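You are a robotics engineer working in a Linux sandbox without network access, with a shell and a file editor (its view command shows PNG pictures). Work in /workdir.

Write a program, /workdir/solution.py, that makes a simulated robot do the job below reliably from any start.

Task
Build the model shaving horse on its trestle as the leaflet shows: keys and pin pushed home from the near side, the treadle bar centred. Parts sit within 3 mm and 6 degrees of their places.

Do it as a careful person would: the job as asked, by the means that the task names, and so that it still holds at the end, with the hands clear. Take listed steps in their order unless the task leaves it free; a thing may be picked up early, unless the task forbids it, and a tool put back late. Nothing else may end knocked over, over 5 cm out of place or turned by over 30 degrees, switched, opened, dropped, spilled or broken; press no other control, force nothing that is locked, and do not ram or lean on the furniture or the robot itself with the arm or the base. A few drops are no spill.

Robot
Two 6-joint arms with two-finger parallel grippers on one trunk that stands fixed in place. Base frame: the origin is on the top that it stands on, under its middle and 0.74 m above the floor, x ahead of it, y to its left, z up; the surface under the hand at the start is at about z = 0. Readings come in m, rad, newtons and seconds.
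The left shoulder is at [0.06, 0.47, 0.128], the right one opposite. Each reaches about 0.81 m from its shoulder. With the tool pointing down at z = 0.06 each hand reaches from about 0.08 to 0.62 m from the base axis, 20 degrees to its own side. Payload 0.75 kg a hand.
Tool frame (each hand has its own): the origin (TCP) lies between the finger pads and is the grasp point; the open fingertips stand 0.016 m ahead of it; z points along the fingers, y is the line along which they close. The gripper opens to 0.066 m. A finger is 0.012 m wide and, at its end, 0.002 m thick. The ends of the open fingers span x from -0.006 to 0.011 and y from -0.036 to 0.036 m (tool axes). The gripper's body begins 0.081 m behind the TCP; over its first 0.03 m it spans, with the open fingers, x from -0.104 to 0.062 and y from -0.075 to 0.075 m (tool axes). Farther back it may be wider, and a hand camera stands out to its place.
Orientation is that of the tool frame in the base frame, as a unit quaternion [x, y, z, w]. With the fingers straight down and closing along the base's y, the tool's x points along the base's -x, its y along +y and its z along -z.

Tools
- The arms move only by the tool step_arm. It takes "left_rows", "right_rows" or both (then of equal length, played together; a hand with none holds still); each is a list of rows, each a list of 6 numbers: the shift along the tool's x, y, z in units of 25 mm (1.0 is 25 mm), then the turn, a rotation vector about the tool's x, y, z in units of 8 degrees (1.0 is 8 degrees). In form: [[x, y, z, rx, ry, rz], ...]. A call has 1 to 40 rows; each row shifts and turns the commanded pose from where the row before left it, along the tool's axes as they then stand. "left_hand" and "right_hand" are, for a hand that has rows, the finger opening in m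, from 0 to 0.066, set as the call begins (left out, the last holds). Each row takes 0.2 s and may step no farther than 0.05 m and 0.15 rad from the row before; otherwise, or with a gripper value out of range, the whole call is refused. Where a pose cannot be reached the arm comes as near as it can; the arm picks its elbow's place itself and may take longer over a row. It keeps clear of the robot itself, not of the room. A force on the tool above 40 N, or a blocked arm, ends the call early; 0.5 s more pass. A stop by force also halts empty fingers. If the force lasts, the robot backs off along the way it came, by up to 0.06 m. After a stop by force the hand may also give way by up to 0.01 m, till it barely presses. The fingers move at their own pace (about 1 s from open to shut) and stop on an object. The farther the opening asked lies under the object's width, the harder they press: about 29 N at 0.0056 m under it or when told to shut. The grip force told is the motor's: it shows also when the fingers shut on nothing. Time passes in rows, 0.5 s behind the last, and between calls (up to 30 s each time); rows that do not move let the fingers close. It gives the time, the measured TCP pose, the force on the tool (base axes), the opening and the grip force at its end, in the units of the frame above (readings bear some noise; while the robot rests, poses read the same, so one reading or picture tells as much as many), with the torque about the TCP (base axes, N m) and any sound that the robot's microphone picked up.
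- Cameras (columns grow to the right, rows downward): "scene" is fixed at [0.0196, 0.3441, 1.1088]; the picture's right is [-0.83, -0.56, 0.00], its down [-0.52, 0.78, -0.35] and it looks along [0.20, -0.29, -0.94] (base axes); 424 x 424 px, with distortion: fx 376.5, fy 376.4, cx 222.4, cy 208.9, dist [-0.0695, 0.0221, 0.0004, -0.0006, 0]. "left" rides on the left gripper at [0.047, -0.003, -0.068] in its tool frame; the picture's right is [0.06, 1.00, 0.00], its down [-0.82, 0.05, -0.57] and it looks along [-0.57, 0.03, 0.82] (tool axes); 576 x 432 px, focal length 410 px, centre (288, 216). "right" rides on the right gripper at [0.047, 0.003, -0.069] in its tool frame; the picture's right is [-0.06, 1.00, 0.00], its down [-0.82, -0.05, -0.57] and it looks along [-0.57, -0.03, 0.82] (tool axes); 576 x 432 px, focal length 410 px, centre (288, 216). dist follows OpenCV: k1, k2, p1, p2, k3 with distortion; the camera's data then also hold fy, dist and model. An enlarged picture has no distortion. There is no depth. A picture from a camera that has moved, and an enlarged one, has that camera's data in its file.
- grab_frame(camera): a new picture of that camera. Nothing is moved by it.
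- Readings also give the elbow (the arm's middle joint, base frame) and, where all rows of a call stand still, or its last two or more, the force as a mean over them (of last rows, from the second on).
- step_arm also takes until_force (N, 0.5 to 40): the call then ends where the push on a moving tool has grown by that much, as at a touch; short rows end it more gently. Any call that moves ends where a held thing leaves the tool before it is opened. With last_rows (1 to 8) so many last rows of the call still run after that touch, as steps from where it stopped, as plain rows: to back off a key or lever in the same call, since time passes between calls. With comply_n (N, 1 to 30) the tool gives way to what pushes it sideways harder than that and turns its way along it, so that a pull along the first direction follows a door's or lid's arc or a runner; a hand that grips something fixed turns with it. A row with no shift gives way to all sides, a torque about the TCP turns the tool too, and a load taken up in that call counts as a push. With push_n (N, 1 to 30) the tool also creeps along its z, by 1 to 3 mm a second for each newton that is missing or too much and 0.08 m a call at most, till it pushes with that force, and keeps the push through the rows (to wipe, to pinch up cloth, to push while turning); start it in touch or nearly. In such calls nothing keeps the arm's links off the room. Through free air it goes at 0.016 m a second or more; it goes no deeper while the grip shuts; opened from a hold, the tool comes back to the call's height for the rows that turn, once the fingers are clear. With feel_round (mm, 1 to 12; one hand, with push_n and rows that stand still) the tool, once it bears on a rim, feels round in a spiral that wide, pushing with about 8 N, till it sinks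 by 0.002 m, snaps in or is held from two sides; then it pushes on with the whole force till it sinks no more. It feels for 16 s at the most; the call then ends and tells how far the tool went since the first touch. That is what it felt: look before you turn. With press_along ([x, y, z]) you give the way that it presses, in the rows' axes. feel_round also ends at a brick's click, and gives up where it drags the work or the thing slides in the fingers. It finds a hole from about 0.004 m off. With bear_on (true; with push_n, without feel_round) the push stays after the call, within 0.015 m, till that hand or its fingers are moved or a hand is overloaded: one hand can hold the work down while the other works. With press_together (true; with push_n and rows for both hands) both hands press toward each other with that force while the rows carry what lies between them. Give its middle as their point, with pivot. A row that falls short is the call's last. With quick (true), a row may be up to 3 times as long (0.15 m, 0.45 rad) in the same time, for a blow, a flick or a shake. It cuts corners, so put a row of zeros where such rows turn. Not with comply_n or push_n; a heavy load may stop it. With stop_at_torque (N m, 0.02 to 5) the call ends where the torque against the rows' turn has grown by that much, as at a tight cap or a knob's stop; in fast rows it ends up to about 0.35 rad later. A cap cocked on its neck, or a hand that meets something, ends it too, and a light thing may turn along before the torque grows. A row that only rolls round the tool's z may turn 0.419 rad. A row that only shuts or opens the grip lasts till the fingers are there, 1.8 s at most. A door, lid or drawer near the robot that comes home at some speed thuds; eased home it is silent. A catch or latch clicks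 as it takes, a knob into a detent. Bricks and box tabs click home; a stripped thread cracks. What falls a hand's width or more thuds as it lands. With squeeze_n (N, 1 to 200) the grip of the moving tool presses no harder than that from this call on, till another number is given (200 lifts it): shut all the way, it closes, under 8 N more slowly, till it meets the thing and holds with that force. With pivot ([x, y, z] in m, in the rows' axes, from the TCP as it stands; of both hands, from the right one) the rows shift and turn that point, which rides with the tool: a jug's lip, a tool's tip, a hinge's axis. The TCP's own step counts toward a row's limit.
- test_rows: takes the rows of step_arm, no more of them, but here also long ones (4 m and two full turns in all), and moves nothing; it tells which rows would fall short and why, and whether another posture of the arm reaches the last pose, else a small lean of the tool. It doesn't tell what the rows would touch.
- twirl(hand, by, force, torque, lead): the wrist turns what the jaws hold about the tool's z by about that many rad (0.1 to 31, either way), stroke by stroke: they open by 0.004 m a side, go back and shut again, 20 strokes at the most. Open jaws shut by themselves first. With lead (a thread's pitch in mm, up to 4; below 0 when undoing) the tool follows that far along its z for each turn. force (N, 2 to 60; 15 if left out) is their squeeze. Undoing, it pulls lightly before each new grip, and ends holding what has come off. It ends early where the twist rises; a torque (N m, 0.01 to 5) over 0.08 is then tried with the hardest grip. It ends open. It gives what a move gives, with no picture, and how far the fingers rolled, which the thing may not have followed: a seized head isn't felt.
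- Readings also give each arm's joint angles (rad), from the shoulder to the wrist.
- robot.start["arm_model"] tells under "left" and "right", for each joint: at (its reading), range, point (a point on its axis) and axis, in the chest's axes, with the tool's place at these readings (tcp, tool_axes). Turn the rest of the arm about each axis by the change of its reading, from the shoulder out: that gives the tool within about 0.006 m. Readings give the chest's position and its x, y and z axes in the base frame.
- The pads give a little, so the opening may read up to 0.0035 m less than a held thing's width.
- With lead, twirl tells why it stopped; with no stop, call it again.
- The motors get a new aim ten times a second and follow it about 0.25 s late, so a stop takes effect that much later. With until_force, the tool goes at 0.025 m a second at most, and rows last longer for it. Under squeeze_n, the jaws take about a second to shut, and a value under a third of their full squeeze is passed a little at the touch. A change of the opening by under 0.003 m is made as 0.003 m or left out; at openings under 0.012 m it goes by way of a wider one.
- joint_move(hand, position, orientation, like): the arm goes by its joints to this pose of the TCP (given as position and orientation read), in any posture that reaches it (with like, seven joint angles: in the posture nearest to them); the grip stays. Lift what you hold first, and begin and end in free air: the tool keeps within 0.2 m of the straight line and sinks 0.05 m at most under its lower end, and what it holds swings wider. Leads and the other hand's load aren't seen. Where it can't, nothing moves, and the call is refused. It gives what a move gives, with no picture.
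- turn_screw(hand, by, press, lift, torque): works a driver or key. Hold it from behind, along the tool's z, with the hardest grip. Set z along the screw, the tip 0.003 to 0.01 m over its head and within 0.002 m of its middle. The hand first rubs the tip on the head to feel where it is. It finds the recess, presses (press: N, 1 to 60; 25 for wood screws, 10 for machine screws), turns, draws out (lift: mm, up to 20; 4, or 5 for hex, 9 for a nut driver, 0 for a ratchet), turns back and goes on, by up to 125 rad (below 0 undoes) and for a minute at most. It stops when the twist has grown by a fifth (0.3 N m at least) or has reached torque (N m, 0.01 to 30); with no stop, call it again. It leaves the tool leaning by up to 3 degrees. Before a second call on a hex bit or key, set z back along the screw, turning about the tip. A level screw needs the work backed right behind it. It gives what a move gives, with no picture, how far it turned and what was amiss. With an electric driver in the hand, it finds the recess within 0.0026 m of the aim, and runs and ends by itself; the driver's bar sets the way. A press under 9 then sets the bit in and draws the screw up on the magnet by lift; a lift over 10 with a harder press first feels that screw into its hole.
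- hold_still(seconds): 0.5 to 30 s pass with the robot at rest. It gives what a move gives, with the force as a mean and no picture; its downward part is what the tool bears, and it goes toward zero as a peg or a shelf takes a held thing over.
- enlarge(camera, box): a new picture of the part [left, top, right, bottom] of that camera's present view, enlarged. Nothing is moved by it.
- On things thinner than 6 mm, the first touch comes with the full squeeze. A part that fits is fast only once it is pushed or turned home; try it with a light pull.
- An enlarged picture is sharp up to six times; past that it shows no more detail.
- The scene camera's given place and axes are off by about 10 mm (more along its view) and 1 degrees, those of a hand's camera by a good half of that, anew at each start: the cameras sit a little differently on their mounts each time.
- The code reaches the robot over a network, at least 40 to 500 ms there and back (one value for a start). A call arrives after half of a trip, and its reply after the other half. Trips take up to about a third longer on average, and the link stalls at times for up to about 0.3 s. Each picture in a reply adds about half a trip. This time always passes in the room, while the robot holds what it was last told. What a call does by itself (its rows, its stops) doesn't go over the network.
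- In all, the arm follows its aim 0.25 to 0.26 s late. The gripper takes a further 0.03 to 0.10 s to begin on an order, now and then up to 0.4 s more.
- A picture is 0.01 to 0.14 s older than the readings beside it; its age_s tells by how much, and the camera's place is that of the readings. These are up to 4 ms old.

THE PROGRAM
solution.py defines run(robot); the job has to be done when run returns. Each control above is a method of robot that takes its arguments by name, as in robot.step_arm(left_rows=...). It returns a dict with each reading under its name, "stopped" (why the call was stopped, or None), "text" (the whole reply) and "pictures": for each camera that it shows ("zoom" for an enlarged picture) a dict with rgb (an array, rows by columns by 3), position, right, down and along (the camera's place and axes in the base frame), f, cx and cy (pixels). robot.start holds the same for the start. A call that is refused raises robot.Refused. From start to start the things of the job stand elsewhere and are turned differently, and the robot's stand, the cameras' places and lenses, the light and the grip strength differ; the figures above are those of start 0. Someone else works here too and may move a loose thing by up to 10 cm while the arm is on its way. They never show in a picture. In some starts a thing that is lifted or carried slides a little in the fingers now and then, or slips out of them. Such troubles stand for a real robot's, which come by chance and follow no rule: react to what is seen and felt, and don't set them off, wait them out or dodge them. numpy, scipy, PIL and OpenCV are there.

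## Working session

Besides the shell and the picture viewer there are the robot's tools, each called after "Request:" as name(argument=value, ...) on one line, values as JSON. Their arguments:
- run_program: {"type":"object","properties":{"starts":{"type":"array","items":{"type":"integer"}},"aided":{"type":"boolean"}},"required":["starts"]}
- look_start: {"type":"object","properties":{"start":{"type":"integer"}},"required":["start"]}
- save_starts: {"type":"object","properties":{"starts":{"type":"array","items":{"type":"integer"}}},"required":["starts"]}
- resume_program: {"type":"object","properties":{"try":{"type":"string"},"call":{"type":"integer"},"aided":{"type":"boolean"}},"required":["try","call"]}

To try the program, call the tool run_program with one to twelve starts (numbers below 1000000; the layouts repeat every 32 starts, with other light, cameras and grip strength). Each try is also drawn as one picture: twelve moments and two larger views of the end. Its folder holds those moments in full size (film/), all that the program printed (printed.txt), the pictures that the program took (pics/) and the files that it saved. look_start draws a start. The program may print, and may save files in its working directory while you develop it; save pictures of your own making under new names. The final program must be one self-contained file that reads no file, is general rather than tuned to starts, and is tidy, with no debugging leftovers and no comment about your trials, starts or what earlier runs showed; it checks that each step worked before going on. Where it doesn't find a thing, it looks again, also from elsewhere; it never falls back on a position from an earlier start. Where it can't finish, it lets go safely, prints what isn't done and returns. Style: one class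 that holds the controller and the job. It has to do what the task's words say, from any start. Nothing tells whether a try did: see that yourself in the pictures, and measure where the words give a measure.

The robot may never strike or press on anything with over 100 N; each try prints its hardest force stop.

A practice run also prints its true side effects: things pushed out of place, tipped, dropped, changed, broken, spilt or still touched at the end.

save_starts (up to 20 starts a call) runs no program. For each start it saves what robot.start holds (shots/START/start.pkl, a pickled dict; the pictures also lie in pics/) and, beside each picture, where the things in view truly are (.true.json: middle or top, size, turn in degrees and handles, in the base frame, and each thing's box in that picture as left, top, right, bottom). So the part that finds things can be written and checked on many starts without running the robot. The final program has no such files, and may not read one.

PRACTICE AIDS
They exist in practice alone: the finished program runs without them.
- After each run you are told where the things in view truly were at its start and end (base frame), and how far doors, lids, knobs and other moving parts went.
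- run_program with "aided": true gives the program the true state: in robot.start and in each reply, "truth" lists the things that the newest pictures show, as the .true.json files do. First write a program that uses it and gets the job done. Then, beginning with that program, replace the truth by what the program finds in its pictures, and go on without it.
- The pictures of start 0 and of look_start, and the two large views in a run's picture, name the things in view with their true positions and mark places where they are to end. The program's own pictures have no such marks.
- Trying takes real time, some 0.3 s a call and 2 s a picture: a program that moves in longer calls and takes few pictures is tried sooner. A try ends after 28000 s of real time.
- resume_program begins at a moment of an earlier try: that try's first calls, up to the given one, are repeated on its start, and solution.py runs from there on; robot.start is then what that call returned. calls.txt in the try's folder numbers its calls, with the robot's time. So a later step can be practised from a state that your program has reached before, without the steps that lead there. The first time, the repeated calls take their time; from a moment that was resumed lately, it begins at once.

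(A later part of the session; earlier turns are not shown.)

Request:
run_program(starts=[185,187,190,191,178,179,164,180], aided=true)

```text
start 185: the program ran to its end; ended at 655 s after 274 calls; force stops 0; side effects: none; picture: runs/038_start185/film.png
truly, at the start (base frame, m): model trestle middle [0.288, 0.026, 0.064], turned 105.0 degrees; cherry riser middle [0.272, 0.353, 0.025], turned 1.0 degrees; cherry riser middle [0.097, 0.049, 0.045], turned 141.0 degrees; slotted bridge middle [0.234, 0.424, 0.01], turned -86.0 degrees; maple lever middle [0.343, 0.298, 0.105], turned -101.0 degrees; walnut horse head middle [0.083, -0.111, 0.011], turned 104.0 degrees; brass pivot pin middle [0.229, -0.221, 0.016], turned -90.0 degrees; walnut treadle bar middle [0.232, -0.263, 0.016], turned -90.0 degrees; tapered walnut key middle [0.295, -0.306, 0.005], turned -46.0 degrees; tapered walnut key middle [0.397, -0.345, 0.005], turned 135.0 degrees; tapered walnut key middle [0.341, -0.417, 0.005], turned -148.0 degrees; cherry seat board middle [0.018, -0.32, 0.007], turned 82.0 degrees; green leather seat pad middle [0.089, 0.305, 0.008], turned 72.0 degrees; leaflet middle [0.541, -0.208, 0.133], turned -89.0 degrees; slotted block middle [0.354, 0.357, 0.012], turned -101.0 degrees; pin rest middle [0.232, -0.305, 0.007], turned -90.0 degrees
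truly, at the end (base frame, m): model trestle middle [0.288, 0.026, 0.064], turned 105.0 degrees; cherry riser middle [0.272, 0.353, 0.025], turned 1.0 degrees; cherry riser middle [0.327, -0.124, 0.136], turned 105.0 degrees; slotted bridge middle [0.234, 0.424, 0.01], turned -86.0 degrees; maple lever middle [0.343, 0.298, 0.105], turned -101.0 degrees; walnut horse head middle [0.083, -0.111, 0.011], turned 104.0 degrees; brass pivot pin middle [0.229, -0.221, 0.016], turned -90.0 degrees; walnut treadle bar middle [0.232, -0.263, 0.016], turned -90.0 degrees; tapered walnut key middle [0.295, -0.306, 0.005], turned -46.0 degrees; tapered walnut key middle [0.397, -0.345, 0.005], turned 135.0 degrees; tapered walnut key middle [0.341, -0.417, 0.005], turned -148.0 degrees; cherry seat board middle [0.018, -0.32, 0.007], turned 82.0 degrees; green leather seat pad middle [0.089, 0.305, 0.008], turned 72.0 degrees; slotted block middle [0.354, 0.357, 0.012], turned -101.0 degrees; pin rest middle [0.232, -0.305, 0.007], turned -90.0 degrees; leaflet middle [0.541, -0.208, 0.133], turned -89.0 degrees
truly, parts that move: tan card box front wall turns from 90 (shut) to 0 (open) degrees: -0 at the start, -0 to -0 on the way, -0 at the end; tan card box inner wall turns from 90 (shut) to 0 (open) degrees: -0 at the start, -0 to -0 on the way, -0 at the end; tan card box wall top turns from 90 (shut) to 0 (open) degrees: -0 at the start, -0 to -0 on the way, -0 at the end
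Not in place: riser, bridge, key, key, lever, pin, treadle bar, head, key, seat, pad.

start 187: the program ran to its end; ended at 3101 s after 1398 calls; force stops 0; side effects: none; picture: runs/038_start187/film.png
truly, at the start (base frame, m): model trestle middle [0.298, 0.024, 0.064], turned -87.0 degrees; cherry riser middle [0.605, 0.177, 0.045], turned -4.0 degrees; cherry riser middle [0.112, 0.108, 0.045], turned 23.0 degrees; slotted bridge middle [0.288, 0.362, 0.01], turned -96.0 degrees; maple lever middle [0.402, 0.352, 0.105], turned -101.0 degrees; walnut horse head middle [0.391, -0.485, 0.011], turned -104.0 degrees; brass pivot pin middle [0.279, -0.221, 0.016], turned -90.0 degrees; walnut treadle bar middle [0.282, -0.263, 0.016], turned -90.0 degrees; tapered walnut key middle [0.363, -0.393, 0.005], turned -114.0 degrees; tapered walnut key middle [0.269, -0.379, 0.017], turned 53.0 degrees; cherry seat board middle [0.447, -0.372, 0.007], turned 163.0 degrees; green leather seat pad middle [0.063, 0.215, 0.008], turned -114.0 degrees; leaflet middle [0.529, -0.075, 0.133], turned -92.0 degrees; pin rest middle [0.282, -0.305, 0.007], turned -90.0 degrees; slotted block middle [0.414, 0.411, 0.012], turned -101.0 degrees
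truly, at the end (base frame, m): model trestle middle [0.299, 0.024, 0.064], turned -87.0 degrees; cherry riser middle [0.294, 0.119, 0.136], turned -87.0 degrees; cherry riser middle [0.292, 0.178, 0.137], turned -87.0 degrees; slotted bridge middle [0.296, 0.093, 0.147], turned -87.0 degrees; maple lever middle [0.297, 0.059, 0.116], turned -87.0 degrees; walnut horse head middle [0.298, 0.045, 0.178], turned -87.0 degrees; brass pivot pin middle [0.293, 0.058, 0.146], turned -87.0 degrees; walnut treadle bar middle [0.298, 0.06, 0.044], turned 93.0 degrees; tapered walnut key middle [0.298, 0.058, 0.194], turned -87.0 degrees; tapered walnut key middle [0.293, 0.178, 0.163], turned -86.0 degrees; tapered walnut key middle [0.296, 0.118, 0.162], turned -87.0 degrees; cherry seat board middle [0.306, -0.105, 0.114], turned -87.0 degrees; green leather seat pad middle [0.305, -0.105, 0.129], turned -87.0 degrees; slotted block middle [0.413, 0.411, 0.012], turned -102.0 degrees; pin rest middle [0.282, -0.305, 0.007], turned -90.0 degrees; leaflet middle [0.529, -0.075, 0.133], turned -92.0 degrees
The shaving horse is built.

start 190: the program ran to its end; ended at 3578 s after 1576 calls; force stops 0; side effects: none; picture: runs/038_start190/film.png
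truly, at the start (base frame, m): model trestle middle [0.309, -0.029, 0.064], turned -88.0 degrees; cherry riser middle [0.455, 0.19, 0.045], turned -161.0 degrees; cherry riser middle [0.529, 0.219, 0.045], turned -60.0 degrees; slotted bridge middle [0.271, 0.356, 0.01], turned -97.0 degrees; maple lever middle [0.383, 0.308, 0.105], turned -83.0 degrees; walnut horse head middle [0.037, -0.112, 0.011], turned 74.0 degrees; brass pivot pin middle [0.279, -0.271, 0.016], turned -90.0 degrees; walnut treadle bar middle [0.282, -0.313, 0.016], turned -90.0 degrees; tapered walnut key middle [0.39, -0.335, 0.005], turned -18.0 degrees; tapered walnut key middle [0.22, -0.384, 0.005], turned 13.0 degrees; tapered walnut key middle [0.289, -0.505, 0.005], turned -128.0 degrees; cherry seat board middle [0.45, -0.524, 0.007], turned 148.0 degrees; green leather seat pad middle [0.13, 0.183, 0.008], turned -169.0 degrees; slotted block middle [0.375, 0.367, 0.012], turned -83.0 degrees; leaflet middle [0.566, -0.207, 0.133], turned -86.0 degrees; pin rest middle [0.282, -0.355, 0.007], turned -90.0 degrees
truly, at the end (base frame, m): model trestle middle [0.343, -0.031, 0.064], turned -94.0 degrees; cherry riser middle [0.355, 0.123, 0.137], turned -94.0 degrees; cherry riser middle [0.35, 0.063, 0.136], turned -94.0 degrees; slotted bridge middle [0.348, 0.038, 0.147], turned -94.0 degrees; maple lever middle [0.346, 0.003, 0.116], turned -93.0 degrees; walnut horse head middle [0.345, -0.01, 0.178], turned -93.0 degrees; brass pivot pin middle [0.341, 0.003, 0.146], turned -94.0 degrees; walnut treadle bar middle [0.345, 0.003, 0.044], turned -131.0 degrees; tapered walnut key middle [0.355, 0.122, 0.164], turned -94.0 degrees; tapered walnut key middle [0.346, 0.003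, 0.194], turned -93.0 degrees; tapered walnut key middle [0.35, 0.062, 0.162], turned -94.0 degrees; cherry seat board middle [0.334, -0.16, 0.114], turned 86.0 degrees; green leather seat pad middle [0.334, -0.161, 0.129], turned -94.0 degrees; slotted block middle [0.375, 0.368, 0.012], turned -83.0 degrees; pin rest middle [0.282, -0.356, 0.007], turned -90.0 degrees; leaflet middle [0.566, -0.207, 0.133], turned -86.0 degrees
truly, parts that move: tan card box inner wall turns from 90 (shut) to 0 (open) degrees: -0 at the start, -0 to -0 on the way, -0 at the end; tan card box left front ear turns from 90 (shut) to 0 (open) degrees: -0 at the start, -0 to -0 on the way, -0 at the end
The shaving horse is built.

start 191: the program ran to its end; ended at 2413 s after 999 calls; force stops 0; side effects: none; picture: runs/038_start191/film.png
truly, at the start (base frame, m): model trestle middle [0.421, 0.037, 0.064], turned 79.0 degrees; cherry riser middle [0.219, 0.333, 0.045], turned 49.0 degrees; cherry riser middle [0.573, 0.27, 0.045], turned 39.0 degrees; slotted bridge middle [0.328, 0.41, 0.01], turned -82.0 degrees; maple lever middle [0.439, 0.304, 0.105], turned -83.0 degrees; walnut horse head middle [0.397, -0.26, 0.011], turned -159.0 degrees; brass pivot pin middle [0.197, -0.106, 0.016], turned -88.0 degrees; walnut treadle bar middle [0.202, -0.148, 0.016], turned -88.0 degrees; tapered walnut key middle [0.203, -0.19, 0.017], turned -88.0 degrees; tapered walnut key middle [0.334, -0.397, 0.005], turned 126.0 degrees; cherry seat board middle [0.438, -0.356, 0.007], turned -89.0 degrees; green leather seat pad middle [0.261, 0.039, 0.008], turned 8.0 degrees; pin rest middle [0.203, -0.19, 0.007], turned -88.0 degrees; slotted block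 middle [0.432, 0.364, 0.012], turned -83.0 degrees; leaflet middle [0.647, -0.175, 0.133], turned -90.0 degrees
truly, at the end (base frame, m): model trestle middle [0.421, 0.037, 0.064], turned 79.0 degrees; cherry riser middle [0.402, -0.055, 0.136], turned 79.0 degrees; cherry riser middle [0.39, -0.114, 0.136], turned 79.0 degrees; slotted bridge middle [0.407, -0.03, 0.147], turned 79.0 degrees; maple lever middle [0.414, 0.004, 0.116], turned 78.0 degrees; walnut horse head middle [0.416, 0.017, 0.178], turned 78.0 degrees; brass pivot pin middle [0.417, 0.003, 0.146], turned 78.0 degrees; walnut treadle bar middle [0.414, 0.003, 0.044], turned -102.0 degrees; tapered walnut key middle [0.204, -0.189, 0.017], turned -88.0 degrees; tapered walnut key middle [0.402, -0.055, 0.162], turned 78.0 degrees; tapered walnut key middle [0.395, -0.115, 0.163], turned 80.0 degrees; cherry seat board middle [0.438, -0.356, 0.007], turned -89.0 degrees; green leather seat pad middle [0.261, 0.039, 0.008], turned 8.0 degrees; slotted block middle [0.431, 0.365, 0.012], turned -84.0 degrees; pin rest middle [0.204, -0.189, 0.007], turned -88.0 degrees; leaflet middle [0.647, -0.175, 0.133], turned -90.0 degrees
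truly, parts that move: tan card box inner wall turns from 90 (shut) to 0 (open) degrees: -0 at the start, -0 to -0 on the way, -0 at the end; tan card box wall top turns from 90 (shut) to 0 (open) degrees: -0 at the start, -0 to -0 on the way, -0 at the end; tan card box left front ear turns from 90 (shut) to 0 (open) degrees: -0 at the start, -0 to -0 on the way, -0 at the end

start 178: the program ran to its end; ended at 2808 s after 1281 calls; force stops 0; side effects: none; picture: runs/038_start178/film.png
truly, at the start (base frame, m): model trestle middle [0.37, 0.039, 0.064], turned -88.0 degrees; cherry riser middle [0.438, 0.574, 0.045], turned -108.0 degrees; cherry riser middle [0.172, 0.214, 0.045], turned 141.0 degrees; slotted bridge middle [0.334, 0.388, 0.01], turned -158.0 degrees; maple lever middle [0.539, 0.292, 0.105], turned -108.0 degrees; walnut horse head middle [0.461, -0.349, 0.011], turned 33.0 degrees; brass pivot pin middle [0.349, -0.205, 0.016], turned -91.0 degrees; walnut treadle bar middle [0.351, -0.247, 0.016], turned -91.0 degrees; tapered walnut key middle [0.351, -0.289, 0.017], turned -91.0 degrees; tapered walnut key middle [0.376, -0.368, 0.015], turned 75.0 degrees; tapered walnut key middle [0.276, -0.468, 0.005], turned -122.0 degrees; cherry seat board middle [0.143, -0.299, 0.007], turned 137.0 degrees; green leather seat pad middle [0.231, 0.124, 0.008], turned 39.0 degrees; pin rest middle [0.351, -0.289, 0.007], turned -91.0 degrees; leaflet middle [0.622, -0.117, 0.133], turned -92.0 degrees; slotted block middle [0.557, 0.349, 0.012], turned -108.0 degrees
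truly, at the end (base frame, m): model trestle middle [0.37, 0.039, 0.064], turned -88.0 degrees; cherry riser middle [0.367, 0.133, 0.136], turned -89.0 degrees; cherry riser middle [0.365, 0.193, 0.137], turned -88.0 degrees; slotted bridge middle [0.368, 0.108, 0.147], turned -88.0 degrees; maple lever middle [0.369, 0.073, 0.116], turned -88.0 degrees; walnut horse head middle [0.369, 0.06, 0.178], turned -88.0 degrees; brass pivot pin middle [0.365, 0.073, 0.146], turned -88.0 degrees; walnut treadle bar middle [0.368, 0.073, 0.044], turned 92.0 degrees; tapered walnut key middle [0.37, 0.073, 0.194], turned -88.0 degrees; tapered walnut key middle [0.367, 0.192, 0.163], turned -88.0 degrees; tapered walnut key middle [0.366, 0.133, 0.162], turned -88.0 degrees; cherry seat board middle [0.374, -0.091, 0.114], turned 92.0 degrees; green leather seat pad middle [0.374, -0.091, 0.129], turned -88.0 degrees; pin rest middle [0.35, -0.289, 0.007], turned -91.0 degrees; slotted block middle [0.557, 0.349, 0.012], turned -108.0 degrees; paint carton middle [0.319, -0.655, 0.01], turned -86.0 degrees
truly, parts that move: tan card box inner wall turns from 90 (shut) to 0 (open) degrees: -0 at the start, -0 to -0 on the way, -0 at the end; tan card box wall top turns from 90 (shut) to 0 (open) degrees: -0 at the start, -0 to -0 on the way, -0 at the end; tan card box front wall turns from 90 (shut) to 0 (open) degrees: -0 at the start, -0 to -0 on the way, -0 at the end
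The shaving horse is built.

start 179: the program ran to its end; ended at 520 s after 216 calls; force stops 0; side effects: sh riser is still touched; picture: runs/038_start179/film.png
truly, at the start (base frame, m): model trestle middle [0.412, 0.046, 0.064], turned -95.0 degrees; cherry riser middle [0.571, 0.165, 0.045], turned 80.0 degrees; cherry riser middle [0.643, 0.406, 0.015], turned -35.0 degrees; slotted bridge middle [0.14, 0.081, 0.01], turned -178.0 degrees; maple lever middle [0.523, 0.309, 0.105], turned -87.0 degrees; walnut horse head middle [0.16, -0.317, 0.011], turned 125.0 degrees; brass pivot pin middle [0.329, -0.221, 0.016], turned -90.0 degrees; walnut treadle bar middle [0.332, -0.263, 0.016], turned -90.0 degrees; tapered walnut key middle [0.332, -0.305, 0.017], turned -90.0 degrees; tapered walnut key middle [0.42, -0.406, 0.005], turned -73.0 degrees; tapered walnut key middle [0.238, -0.397, 0.005], turned -13.0 degrees; cherry seat board middle [0.437, -0.343, 0.007], turned -84.0 degrees; green leather seat pad middle [0.177, 0.285, 0.008], turned -77.0 degrees; pin rest middle [0.332, -0.305, 0.007], turned -90.0 degrees; leaflet middle [0.624, -0.13, 0.133], turned -94.0 degrees; slotted block middle [0.52, 0.369, 0.012], turned -87.0 degrees
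truly, at the end (base frame, m): model trestle middle [0.412, 0.046, 0.064], turned -95.0 degrees; cherry riser middle [0.425, 0.2, 0.136], turned -95.0 degrees; cherry riser middle [0.346, 0.375, 0.322], turned 158.0 degrees; slotted bridge middle [0.14, 0.081, 0.01], turned -178.0 degrees; maple lever middle [0.523, 0.309, 0.105], turned -87.0 degrees; walnut horse head middle [0.16, -0.317, 0.011], turned 125.0 degrees; brass pivot pin middle [0.329, -0.221, 0.016], turned -90.0 degrees; walnut treadle bar middle [0.332, -0.263, 0.016], turned -90.0 degrees; tapered walnut key middle [0.332, -0.305, 0.017], turned -90.0 degrees; tapered walnut key middle [0.42, -0.406, 0.005], turned -73.0 degrees; tapered walnut key middle [0.238, -0.397, 0.005], turned -13.0 degrees; cherry seat board middle [0.437, -0.343, 0.007], turned -84.0 degrees; green leather seat pad middle [0.177, 0.285, 0.008], turned -77.0 degrees; pin rest middle [0.332, -0.305, 0.007], turned -90.0 degrees; slotted block middle [0.52, 0.369, 0.012], turned -87.0 degrees; paint carton middle [0.319, -0.655, 0.01], turned -86.0 degrees
truly, parts that move: tan card box left front ear turns from 90 (shut) to 0 (open) degrees: -0 at the start, -0 to -0 on the way, -0 at the end; tan card box inner wall turns from 90 (shut) to 0 (open) degrees: -0 at the start, -0 to -0 on the way, -0 at the end
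Not in place: riser, bridge, key, key, lever, pin, treadle bar, head, key, seat, pad.

start 164: the program ran to its end; ended at 529 s after 216 calls; force stops 0; side effects: sh riser is still touched; picture: runs/038_start164/film.png
truly, at the start (base frame, m): model trestle middle [0.352, 0.024, 0.064], turned -99.0 degrees; cherry riser middle [0.65, 0.325, 0.015], turned -148.0 degrees; cherry riser middle [0.62, 0.449, 0.045], turned 14.0 degrees; slotted bridge middle [0.4, 0.367, 0.01], turned -74.0 degrees; maple lever middle [0.584, 0.208, 0.105], turned -58.0 degrees; walnut horse head middle [0.19, -0.075, 0.011], turned -129.0 degrees; brass pivot pin middle [0.329, -0.221, 0.016], turned -90.0 degrees; walnut treadle bar middle [0.332, -0.263, 0.016], turned -90.0 degrees; tapered walnut key middle [0.389, -0.311, 0.005], turned -14.0 degrees; tapered walnut key middle [0.434, -0.392, 0.005], turned 29.0 degrees; tapered walnut key middle [0.175, -0.391, 0.005], turned 32.0 degrees; cherry seat board middle [0.47, -0.292, 0.007], turned -89.0 degrees; green leather seat pad middle [0.197, 0.374, 0.008], turned 59.0 degrees; pin rest middle [0.332, -0.305, 0.007], turned -90.0 degrees; slotted block middle [0.553, 0.259, 0.012], turned -58.0 degrees; leaflet middle [0.638, -0.165, 0.133], turned -90.0 degrees
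truly, at the end (base frame, m): model trestle middle [0.352, 0.024, 0.064], turned -99.0 degrees; cherry riser middle [0.376, 0.176, 0.136], turned -99.0 degrees; cherry riser middle [0.345, 0.374, 0.322], turned -24.0 degrees; slotted bridge middle [0.4, 0.367, 0.01], turned -74.0 degrees; maple lever middle [0.584, 0.208, 0.105], turned -58.0 degrees; walnut horse head middle [0.19, -0.075, 0.011], turned -129.0 degrees; brass pivot pin middle [0.329, -0.221, 0.016], turned -90.0 degrees; walnut treadle bar middle [0.332, -0.263, 0.016], turned -90.0 degrees; tapered walnut key middle [0.389, -0.311, 0.005], turned -14.0 degrees; tapered walnut key middle [0.434, -0.392, 0.005], turned 29.0 degrees; tapered walnut key middle [0.175, -0.391, 0.005], turned 32.0 degrees; cherry seat board middle [0.47, -0.292, 0.007], turned -89.0 degrees; green leather seat pad middle [0.197, 0.374, 0.008], turned 59.0 degrees; pin rest middle [0.332, -0.305, 0.007], turned -90.0 degrees; slotted block middle [0.553, 0.259, 0.012], turned -58.0 degrees; tan card box left front ear middle [0.243, -0.666, 0.002], turned to -0.0 degrees (shut 90.0, open 0.0)
truly, parts that move: tan card box inner wall turns from 90 (shut) to 0 (open) degrees: -0 at the start, -0 to -0 on the way, -0 at the end; tan card box left front ear turns from 90 (shut) to 0 (open) degrees: -0 at the start, -0 to -0 on the way, -0 at the end
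Not in place: riser, bridge, key, key, lever, pin, treadle bar, head, key, seat, pad.

start 180: the program ran to its end; ended at 2781 s after 1354 calls; force stops 0; side effects: none; picture: runs/038_start180/film.png
truly, at the start (base frame, m): model trestle middle [0.276, -0.027, 0.064], turned -91.0 degrees; cherry riser middle [0.4, -0.013, 0.045], turned -116.0 degrees; cherry riser middle [0.119, 0.177, 0.045], turned -14.0 degrees; slotted bridge middle [0.274, 0.406, 0.01], turned 91.0 degrees; maple lever middle [0.414, 0.286, 0.105], turned -91.0 degrees; walnut horse head middle [0.42, -0.528, 0.011], turned -158.0 degrees; brass pivot pin middle [0.164, -0.28, 0.016], turned -54.0 degrees; walnut treadle bar middle [0.191, -0.312, 0.016], turned -54.0 degrees; tapered walnut key middle [0.423, -0.303, 0.005], turned -97.0 degrees; tapered walnut key middle [0.33, -0.46, 0.005], turned 43.0 degrees; cherry seat board middle [0.428, -0.388, 0.007], turned -1.0 degrees; green leather seat pad middle [0.51, 0.105, 0.008], turned 4.0 degrees; leaflet middle [0.585, -0.21, 0.133], turned -93.0 degrees; pin rest middle [0.215, -0.346, 0.007], turned -54.0 degrees; slotted block middle [0.415, 0.346, 0.012], turned -91.0 degrees
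truly, at the end (base frame, m): model trestle middle [0.289, 0.001, 0.064], turned -93.0 degrees; cherry riser middle [0.296, 0.155, 0.137], turned -93.0 degrees; cherry riser middle [0.293, 0.095, 0.136], turned -93.0 degrees; slotted bridge middle [0.293, 0.07, 0.147], turned -93.0 degrees; maple lever middle [0.29, 0.03, 0.115], turned -92.0 degrees; walnut horse head middle [0.291, 0.028, 0.179], turned -92.0 degrees; brass pivot pin middle [0.287, 0.035, 0.145], turned -92.0 degrees; walnut treadle bar middle [0.292, 0.018, 0.045], turned -93.0 degrees; tapered walnut key middle [0.202, 0.16, 0.004], turned 2.0 degrees; tapered walnut key middle [0.292, 0.095, 0.162], turned -94.0 degrees; tapered walnut key middle [0.287, 0.155, 0.164], turned -92.0 degrees; cherry seat board middle [0.428, -0.388, 0.007], turned -1.0 degrees; green leather seat pad middle [0.51, 0.105, 0.008], turned 4.0 degrees; slotted block middle [0.415, 0.346, 0.012], turned -91.0 degrees; pin rest middle [0.215, -0.346, 0.007], turned -54.0 degrees; leaflet middle [0.585, -0.21, 0.133], turned -93.0 degrees
truly, parts that move: tan card box inner wall turns from 90 (shut) to 0 (open) degrees: -0 at the start, -0 to -0 on the way, -0 at the end; tan card box left front ear turns from 90 (shut) to 0 (open) degrees: -0 at the start, -0 to -0 on the way, -0 at the end; tan card box wall top turns from 90 (shut) to 0 (open) degrees: -0 at the start, -0 to -0 on the way, -0 at the end
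Not in place: key, seat, pad.
```

```bash
cd /workdir; for r in 185 187 190 191 178 179 164 180; do echo "== $r: $(grep -E '=== checkpoint' runs/038_start$r/log.txt | awk '{printf "%s:%s ", $5,substr($6,1,3)}') $(grep -E 'FORCED|STOP|TEXT' runs/038_start$r/log.txt | sed -E 's/ +/ /g' | cut -c1-70 | tr '\n' ';')"; done; W=170 ./lg 038_start179 150 220 | grep -v approach; echo; W=170 ./lg 038_start164 150 220 | grep -v approach; echo;  W=170 ./lg 038_start185 60 280 | grep -E "checkp|find|plan|inspect" | head -40
```

```text
== 185: 89:ris 157:ris 163:ris 173:ris 183:ris 193:ris 203:ris 213:ris 223:ris 233:ris 243:ris 253:ris 263:ris  
== 187: 89:ris 150:ris 216:bri 279:key 312:key 407:key 424:key 454:key 522:key 541:lev 630:pin 705:tre 769:tre 786:tre 800:tre 814:tre 828:tre 865:tre 904:tre 944:hea 1013:key 1045:key 1086:key 1153:key 1170:sea 1224:pad 1257:pad 1342:key 1361:key  
== 190: 88:ris 147:ris 153:ris 220:bri 280:key 313:key 392:key 409:key 444:key 511:key 528:lev 552:lev 638:pin 706:tre 832:tre 916:tre 955:tre 996:hea 1017:hea 1042:hea 1077:hea 1135:key 1167:key 1230:key 1250:sea 1313:pad 1344:pad 1426:key 1443:key 1462:tre 1516:tre  
== 191: 89:ris 124:ris 190:ris 253:bri 313:key 385:key 402:key 465:key 489:lev 524:lev 612:pin 674:pin 718:tre 749:tre 852:hea 910:key 922:key 933:key 944:key 955:key 966:key 977:key 988:key 999:key  
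== 178: 131:ris 164:ris 234:ris 293:bri 357:key 391:key 463:key 480:key 513:key 577:key 594:lev 682:pin 751:tre 810:tre 856:hea 887:hea 946:key 976:key 1001:key 1081:key 1102:sea 1159:pad 1242:key  [160 397s] FORCED DROP riser [37.6 33.2 24.1];[161 398s] TEXT heard: thud;[997 1459s] FORCED DROP key [21.7 -2.7 8.4];
== 179: 89:ris 159:ris 179:ris  
== 164: 90:ris 118:ris 190:ris  [114 349s] FORCED DROP riser [59.6 43.6 7.7];
== 180: 88:ris 148:ris 206:bri 272:key 305:key 371:key 390:key 420:key 485:key 504:lev 603:pin 667:pin 710:tre 786:tre 833:hea 902:key 934:key 965:key 983:key 1007:key 1042:key 1159:key 1196:key 1233:key 1264:key 1295:key 1324:key  [961 1369s] FORCED DROP key [22.2 1. 20.5];[1147 1688s] STOP stopped in row 5 (left hand): the held thing left th;[1147 1688s] TEXT heard: thud;
150 glide L by [0.2 -0.1 -12.7] left [1. -0.7 -6.7][0.5 0.6 0.1] 
152 A #11 sh 0.71/0.66 [157. 210.][104. 252.] arm [-0.2 -0.1 0.2][0. -0.1 -0.] grip [-0.4 0. 0.][-0. -0.4 -0.] creep 0.0 
152 depth 1.6 off [0. -0.7 0.] ang [0.3 -0.4 -0.] ERR [-0.8 0.5 1.4] 
152 < insert (35s)
152 depth 1.6 off [0. -0.7 0.] ang [0.3 -0.4 -0.] ERR [-0.8 0.5 1.4] 
152 > release L started
156 glide L by [8. -0.3 39.2] left [0.7 -0.2 0.2][0. 0. 0.1] 
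156 < release 
158 find_depth #12 sh 0.66 [109. 211.] depth 0.8 
158 depth 0.8 off [-0.3 -0.3 0.] ang [-0.2 -0.5 0.3] ERR [-1.2 0.4 0.6] 
158 check riser:built@[42.1 20.3 9.2] depth 0.8 
158 < build (96s)
158 > build 2
159 === checkpoint 159 riser
159 > inspect riser:loose@[60. 43.7 1.4]
164 locate #13 sh 0.84 col 0.89 m 207 d [-0. 0.3 0.1][-0.1 0.1 0.2] arm [-0. -0.4 -1.1][0.2 -0.2 -0.1] 
164 locate #14 sh 0.85 col 0.89 m 205 d [-0.3 0.1 0.2][-0.2 0.4 0.2] arm [0.2 -0.2 -1.][-0. 0. -0.] 
167 MOUTH 0.70 eye [0.6 0.3 0.2] face [0.7 0.4 0.] #15
167 < inspect (8s)
167 plan riser:loose@[60. 43.8 1.4] L cost 16.6 at [6.8 0. 76.2] z [0.2 -0.1 -1.] w 14 relay 
167 > pick L riser:loose@[60. 43.8 1.4]
170 locate #16 sh 0.02 col -1.00 m 0 d [-0.4 -0.7 -0.][0.1 -0.1 0.4] arm [0.2 0.4 0.][0. -0. -0.1] 
170 < pick False 
178 find_trestle #17 sh 0.84 [41. 4.7] -93.8 (8s)
179 === checkpoint 179 riser
179 > search riser:lost@[60. 43.8 1.4]
188 find riser:loose@[60.6 36.7 1.4] 
188 < search (9s)
188 > inspect riser:loose@[60.6 36.7 1.4]
191 locate #18 sh 0.86 col 0.89 m 221 d [-0.7 -0.4 0.][0.2 -0.1 0.3] arm [0.6 0.2 0.][-0.7 0.3 0.] 
191 locate #19 sh 0.88 col 0.89 m 221 d [-0.4 0.2 0.1][0.9 -0.5 0.2] arm [0.3 -0.4 -0.4][-0.2 0. -0.1] 
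194 MOUTH 0.20 eye [0.6 0.2 0.1] face [0.7 0.3 0.] #20
194 < inspect (6s)
194 plan riser:loose@[60.5 36.6 1.4] L cost 16.8 at [6.9 0. 34.1] z [0.1 -0.1 -1.] w 42 relay 
194 > pick L riser:loose@[60.5 36.6 1.4]
197 locate #21 sh 0.82 col 0.94 m 138 d [0. 0.8 0.1][1. -0.5 0.1] arm [-0.1 -0.8 -0.9][-0.2 0.1 -0.] 
204 glide L by [1.8 -1.4 -21.5] left [0.1 -0.3 -1.5][0. 0.1 0.] 
205 locate #22 sh 0.79 col 0.95 m 130 d [-0.3 -0.1 0.][0.1 0. 0.1] arm [0. 0. 0.1][-0. -0. -0.] 
212 squeeze gap 40.9 
213 glide L by [0. 0. 40.] left [0.5 0.6 3.9][-0.1 -0.1 0.1] 
214 < pick (13s)
214 > put_down L
214 < put_down (9s)
214 < build False (64s)
214 > put_down L
214 < put_down (10s)
216 END

151 look_on eyes [-13.4 -7.8 6.9] [11. -11. 6.9] 
154 > insert L
160 A #13 sh 0.72/0.73 [234. 146. 154.][0. 305. 271.] arm [-1.6 -0.7 0.1][-0.3 -0.2 0.1] grip [0. -0. 0.1][-0. 0.1 -0.] creep 0.2 
160 depth 36.7 off [2. -3.5 0.] ang [0.1 0.1 -0.4] ERR [-0.7 0.3 1.5] 
174 A #14 sh 0.69/0.69 [199. 219. 211.][22. 247. 277.] arm [-0.3 -0.2 -0.6][-0.1 0.3 -0.1] grip [-0. 0. -0.1][-0.1 0. -0.] creep 0.4 
174 depth 18.4 off [0.3 0.7 0.] ang [-0.1 -0.2 -0.2] ERR [-0.9 0.9 1.2] 
175 glide L by [0. 0. -9.4] left [0.2 -0.4 -6.2][0.9 0.5 -0.] 
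177 A #15 sh 0.70/0.69 [180. 212.][27. 274.] arm [-0.1 -0. 0.1][0. -0. -0.] grip [0. -0.1 -0.1][-0.1 0.1 -0.] creep 0.0 
177 depth 15.5 off [0.4 0.7 0.] ang [0.5 -0.9 -0.1] ERR [-1.4 0.4 0.3] 
178 wiggle L r 2.3 left [-0.6 -0.3 1.2][-0.1 -0. -0.] 
180 A #16 sh 0.69/0.66 [124. 197.][43. 248.] arm [-0.2 -0. -0.1][0. 0. 0.] grip [0.3 -0. -0.1][-0.1 -0. -0.] creep 0.0 
180 depth 6.9 off [-0.4 0.3 0.] ang [-0.1 0.1 0.1] ERR [-1.5 0.4 0.7] 
181 glide L by [-0.3 -0.4 -12.2] left [-0.5 -0.5 -5.8][0.7 -0.1 0.1] 
183 A #17 sh 0.68/0.67 [104. 226.][57. 225.] arm [-0.1 0.1 -0.2][-0.1 0. -0.] grip [-0.3 -0.2 0.][-0.2 0.2 -0.2] creep 0.0 
183 depth 0.8 off [-0.2 0.1 0.] ang [-0.1 -0.6 0.1] ERR [-1.8 0.3 0.6] 
183 < insert (36s)
183 depth 0.8 off [-0.2 0.1 0.] ang [-0.1 -0.6 0.1] ERR [-1.8 0.3 0.6] 
183 > release L started
187 glide L by [6.4 39. -6.] left [-0.7 1.5 0.7][0.2 -0.2 0.1] 
187 < release 
189 find_depth #18 sh 0.69 [90. 215.] depth 0.4 
189 depth 0.4 off [-0.5 0.3 0.] ang [0. -0.4 0.] ERR [-1.9 0.4 0.2] 
189 check riser:built@[37.2 18.1 9.1] depth 0.4 
189 < build (131s)
189 > build 2
190 === checkpoint 190 riser
190 > inspect riser:loose@[63.2 44.4 1.5]
195 locate #19 sh 0.86 col 0.91 m 199 d [-0.5 -1.1 0.2][0.3 0.1 0.4] arm [0.5 0.8 -3.5][-0.9 -0.2 0.1] 
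195 locate #20 sh 0.87 col 0.91 m 225 d [-0.9 -0.2 0.4][1.4 0.6 0.3] arm [0.9 0. -3.1][-0.2 0.1 -0.] 
198 MOUTH 1.90 eye [0.6 0.6 0.1] face [0.7 0.5 0.] #21
198 < inspect (9s)
198 plan riser:loose@[63.1 44.3 1.5] L cost 16.8 at [6.5 0. 32.3] z [0.4 0.1 -0.9] w 42 relay 
198 > pick L riser:loose@[63.1 44.3 1.5]
201 locate #22 sh 0.82 col 0.94 m 148 d [-0. 0.4 0.1][-0.2 -0.1 -0.1] arm [-0. -0.3 -3.9][-0. 0.2 -0.] 
204 glide L by [7. 1.9 -19.4] left [0.3 -1.9 0.6][-0.2 -0.2 -0.] 
205 locate #23 sh 0.74 col 0.94 m 124 d [0. 0.3 0.4][-0. 0.3 0.1] arm [-0. -0. -0.2][-0. 0. -0.] 
212 squeeze gap 40.8 
213 glide L by [0. 0. 40.] left [0.9 -0.2 4.][-0.1 -0.3 0.] 
214 < pick (11s)
214 > put_down L
214 < put_down (11s)
214 < build False (33s)
214 > put_down L
214 < put_down (12s)
216 END

87 find_walls [64.4 64.4] 
88 find bridge:loose@[23.1 42.2 0.3] (22s)
88 find slotted block:loose@[35.1 35.5 -0.] (9s)
88 find pin rest:loose@[22.8 -30.7 0.2] (7s)
88 find lever:loose@[34. 29.6 0.8] (17s)
88 find seat:loose@[30.5 34.7 0.1] (14s)
88 find head:loose@[7.9 -11.3 0.] (18s)
88 find pad:loose@[8.5 30.4 -0.] 
88 find riser:loose@[9.3 4.7 -0.] (22s)
88 find riser:loose@[4.9 -30. 2.2] (7s)
88 find treadle bar:loose@[22.8 -26.5 1.6] (17s)
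88 find pin:loose@[22.5 -22.3 1.7] (12s)
88 find key:loose@[39.4 -34.8 0.5] (21s)
88 find key:loose@[29.2 -30.8 0.5] (16s)
88 find key:loose@[33.8 -42. 0.5] (8s)
89 === checkpoint 89 riser
89 plan riser:loose@[9.3 4.7 -0.] R cost 2.3 at [4.3 0. 40.6] z [-0.5 0.4 -0.8] w 42 side 1 end 0 
89 plan riser:loose@[4.9 -30. 2.2] R cost 18.6 at [2.2 15.7 31.] z [-0.4 -0.2 -0.9] w 33 relay (7s)
89 > inspect riser:loose@[9.3 4.7 -0.]
97 < inspect (10s)
97 plan riser:loose@[9.3 4.7 -0.] R cost 1.6 at [-4.9 0. 82.9] z [-0.6 0.4 -0.7] w 14 side 1 end 0 
156 find_depth #14 sh 0.78 [135. 266.] depth 0.5 
157 === checkpoint 157 riser
157 > inspect riser:loose@[4.9 -30. 2.2]
162 < inspect False 
163 === checkpoint 163 riser
169 find riser:loose@[-3.1 -32.7 1.4] 
169 > inspect riser:loose@[-3.1 -32.7 1.4]
172 < inspect False 
173 === checkpoint 173 riser
179 find riser:loose@[-3.1 -31.7 2.4] 
179 > inspect riser:loose@[-3.1 -31.7 2.4]
182 < inspect False 
183 === checkpoint 183 riser
189 find riser:loose@[-3.2 -31.6 2.4] 
189 > inspect riser:loose@[-3.2 -31.6 2.4]
192 < inspect False 
193 === checkpoint 193 riser
199 find riser:loose@[2.8 -33.1 0.9] 
199 > inspect riser:loose@[2.8 -33.1 0.9]
```

```bash
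cd /workdir; wc -l src/*.py; ls runs | tail -20
```

```text
   239 src/a_geometry.py
   138 src/b_models.py
   243 src/c_vision.py
   167 src/c_vision2.py
   218 src/d_arm.py
   294 src/f_class.py
   254 src/g_survey.py
   161 src/h_plan.py
   206 src/i_measure.py
   311 src/j_work.py
  2231 total
036_start139
036_start141
036_start142
036_start143
037_start152
037_start153
037_start154
037_start155
037_start156
037_start157
037_start158
037_start159
038_start164
038_start178
038_start179
038_start180
038_start185
038_start187
038_start190
038_start191
```

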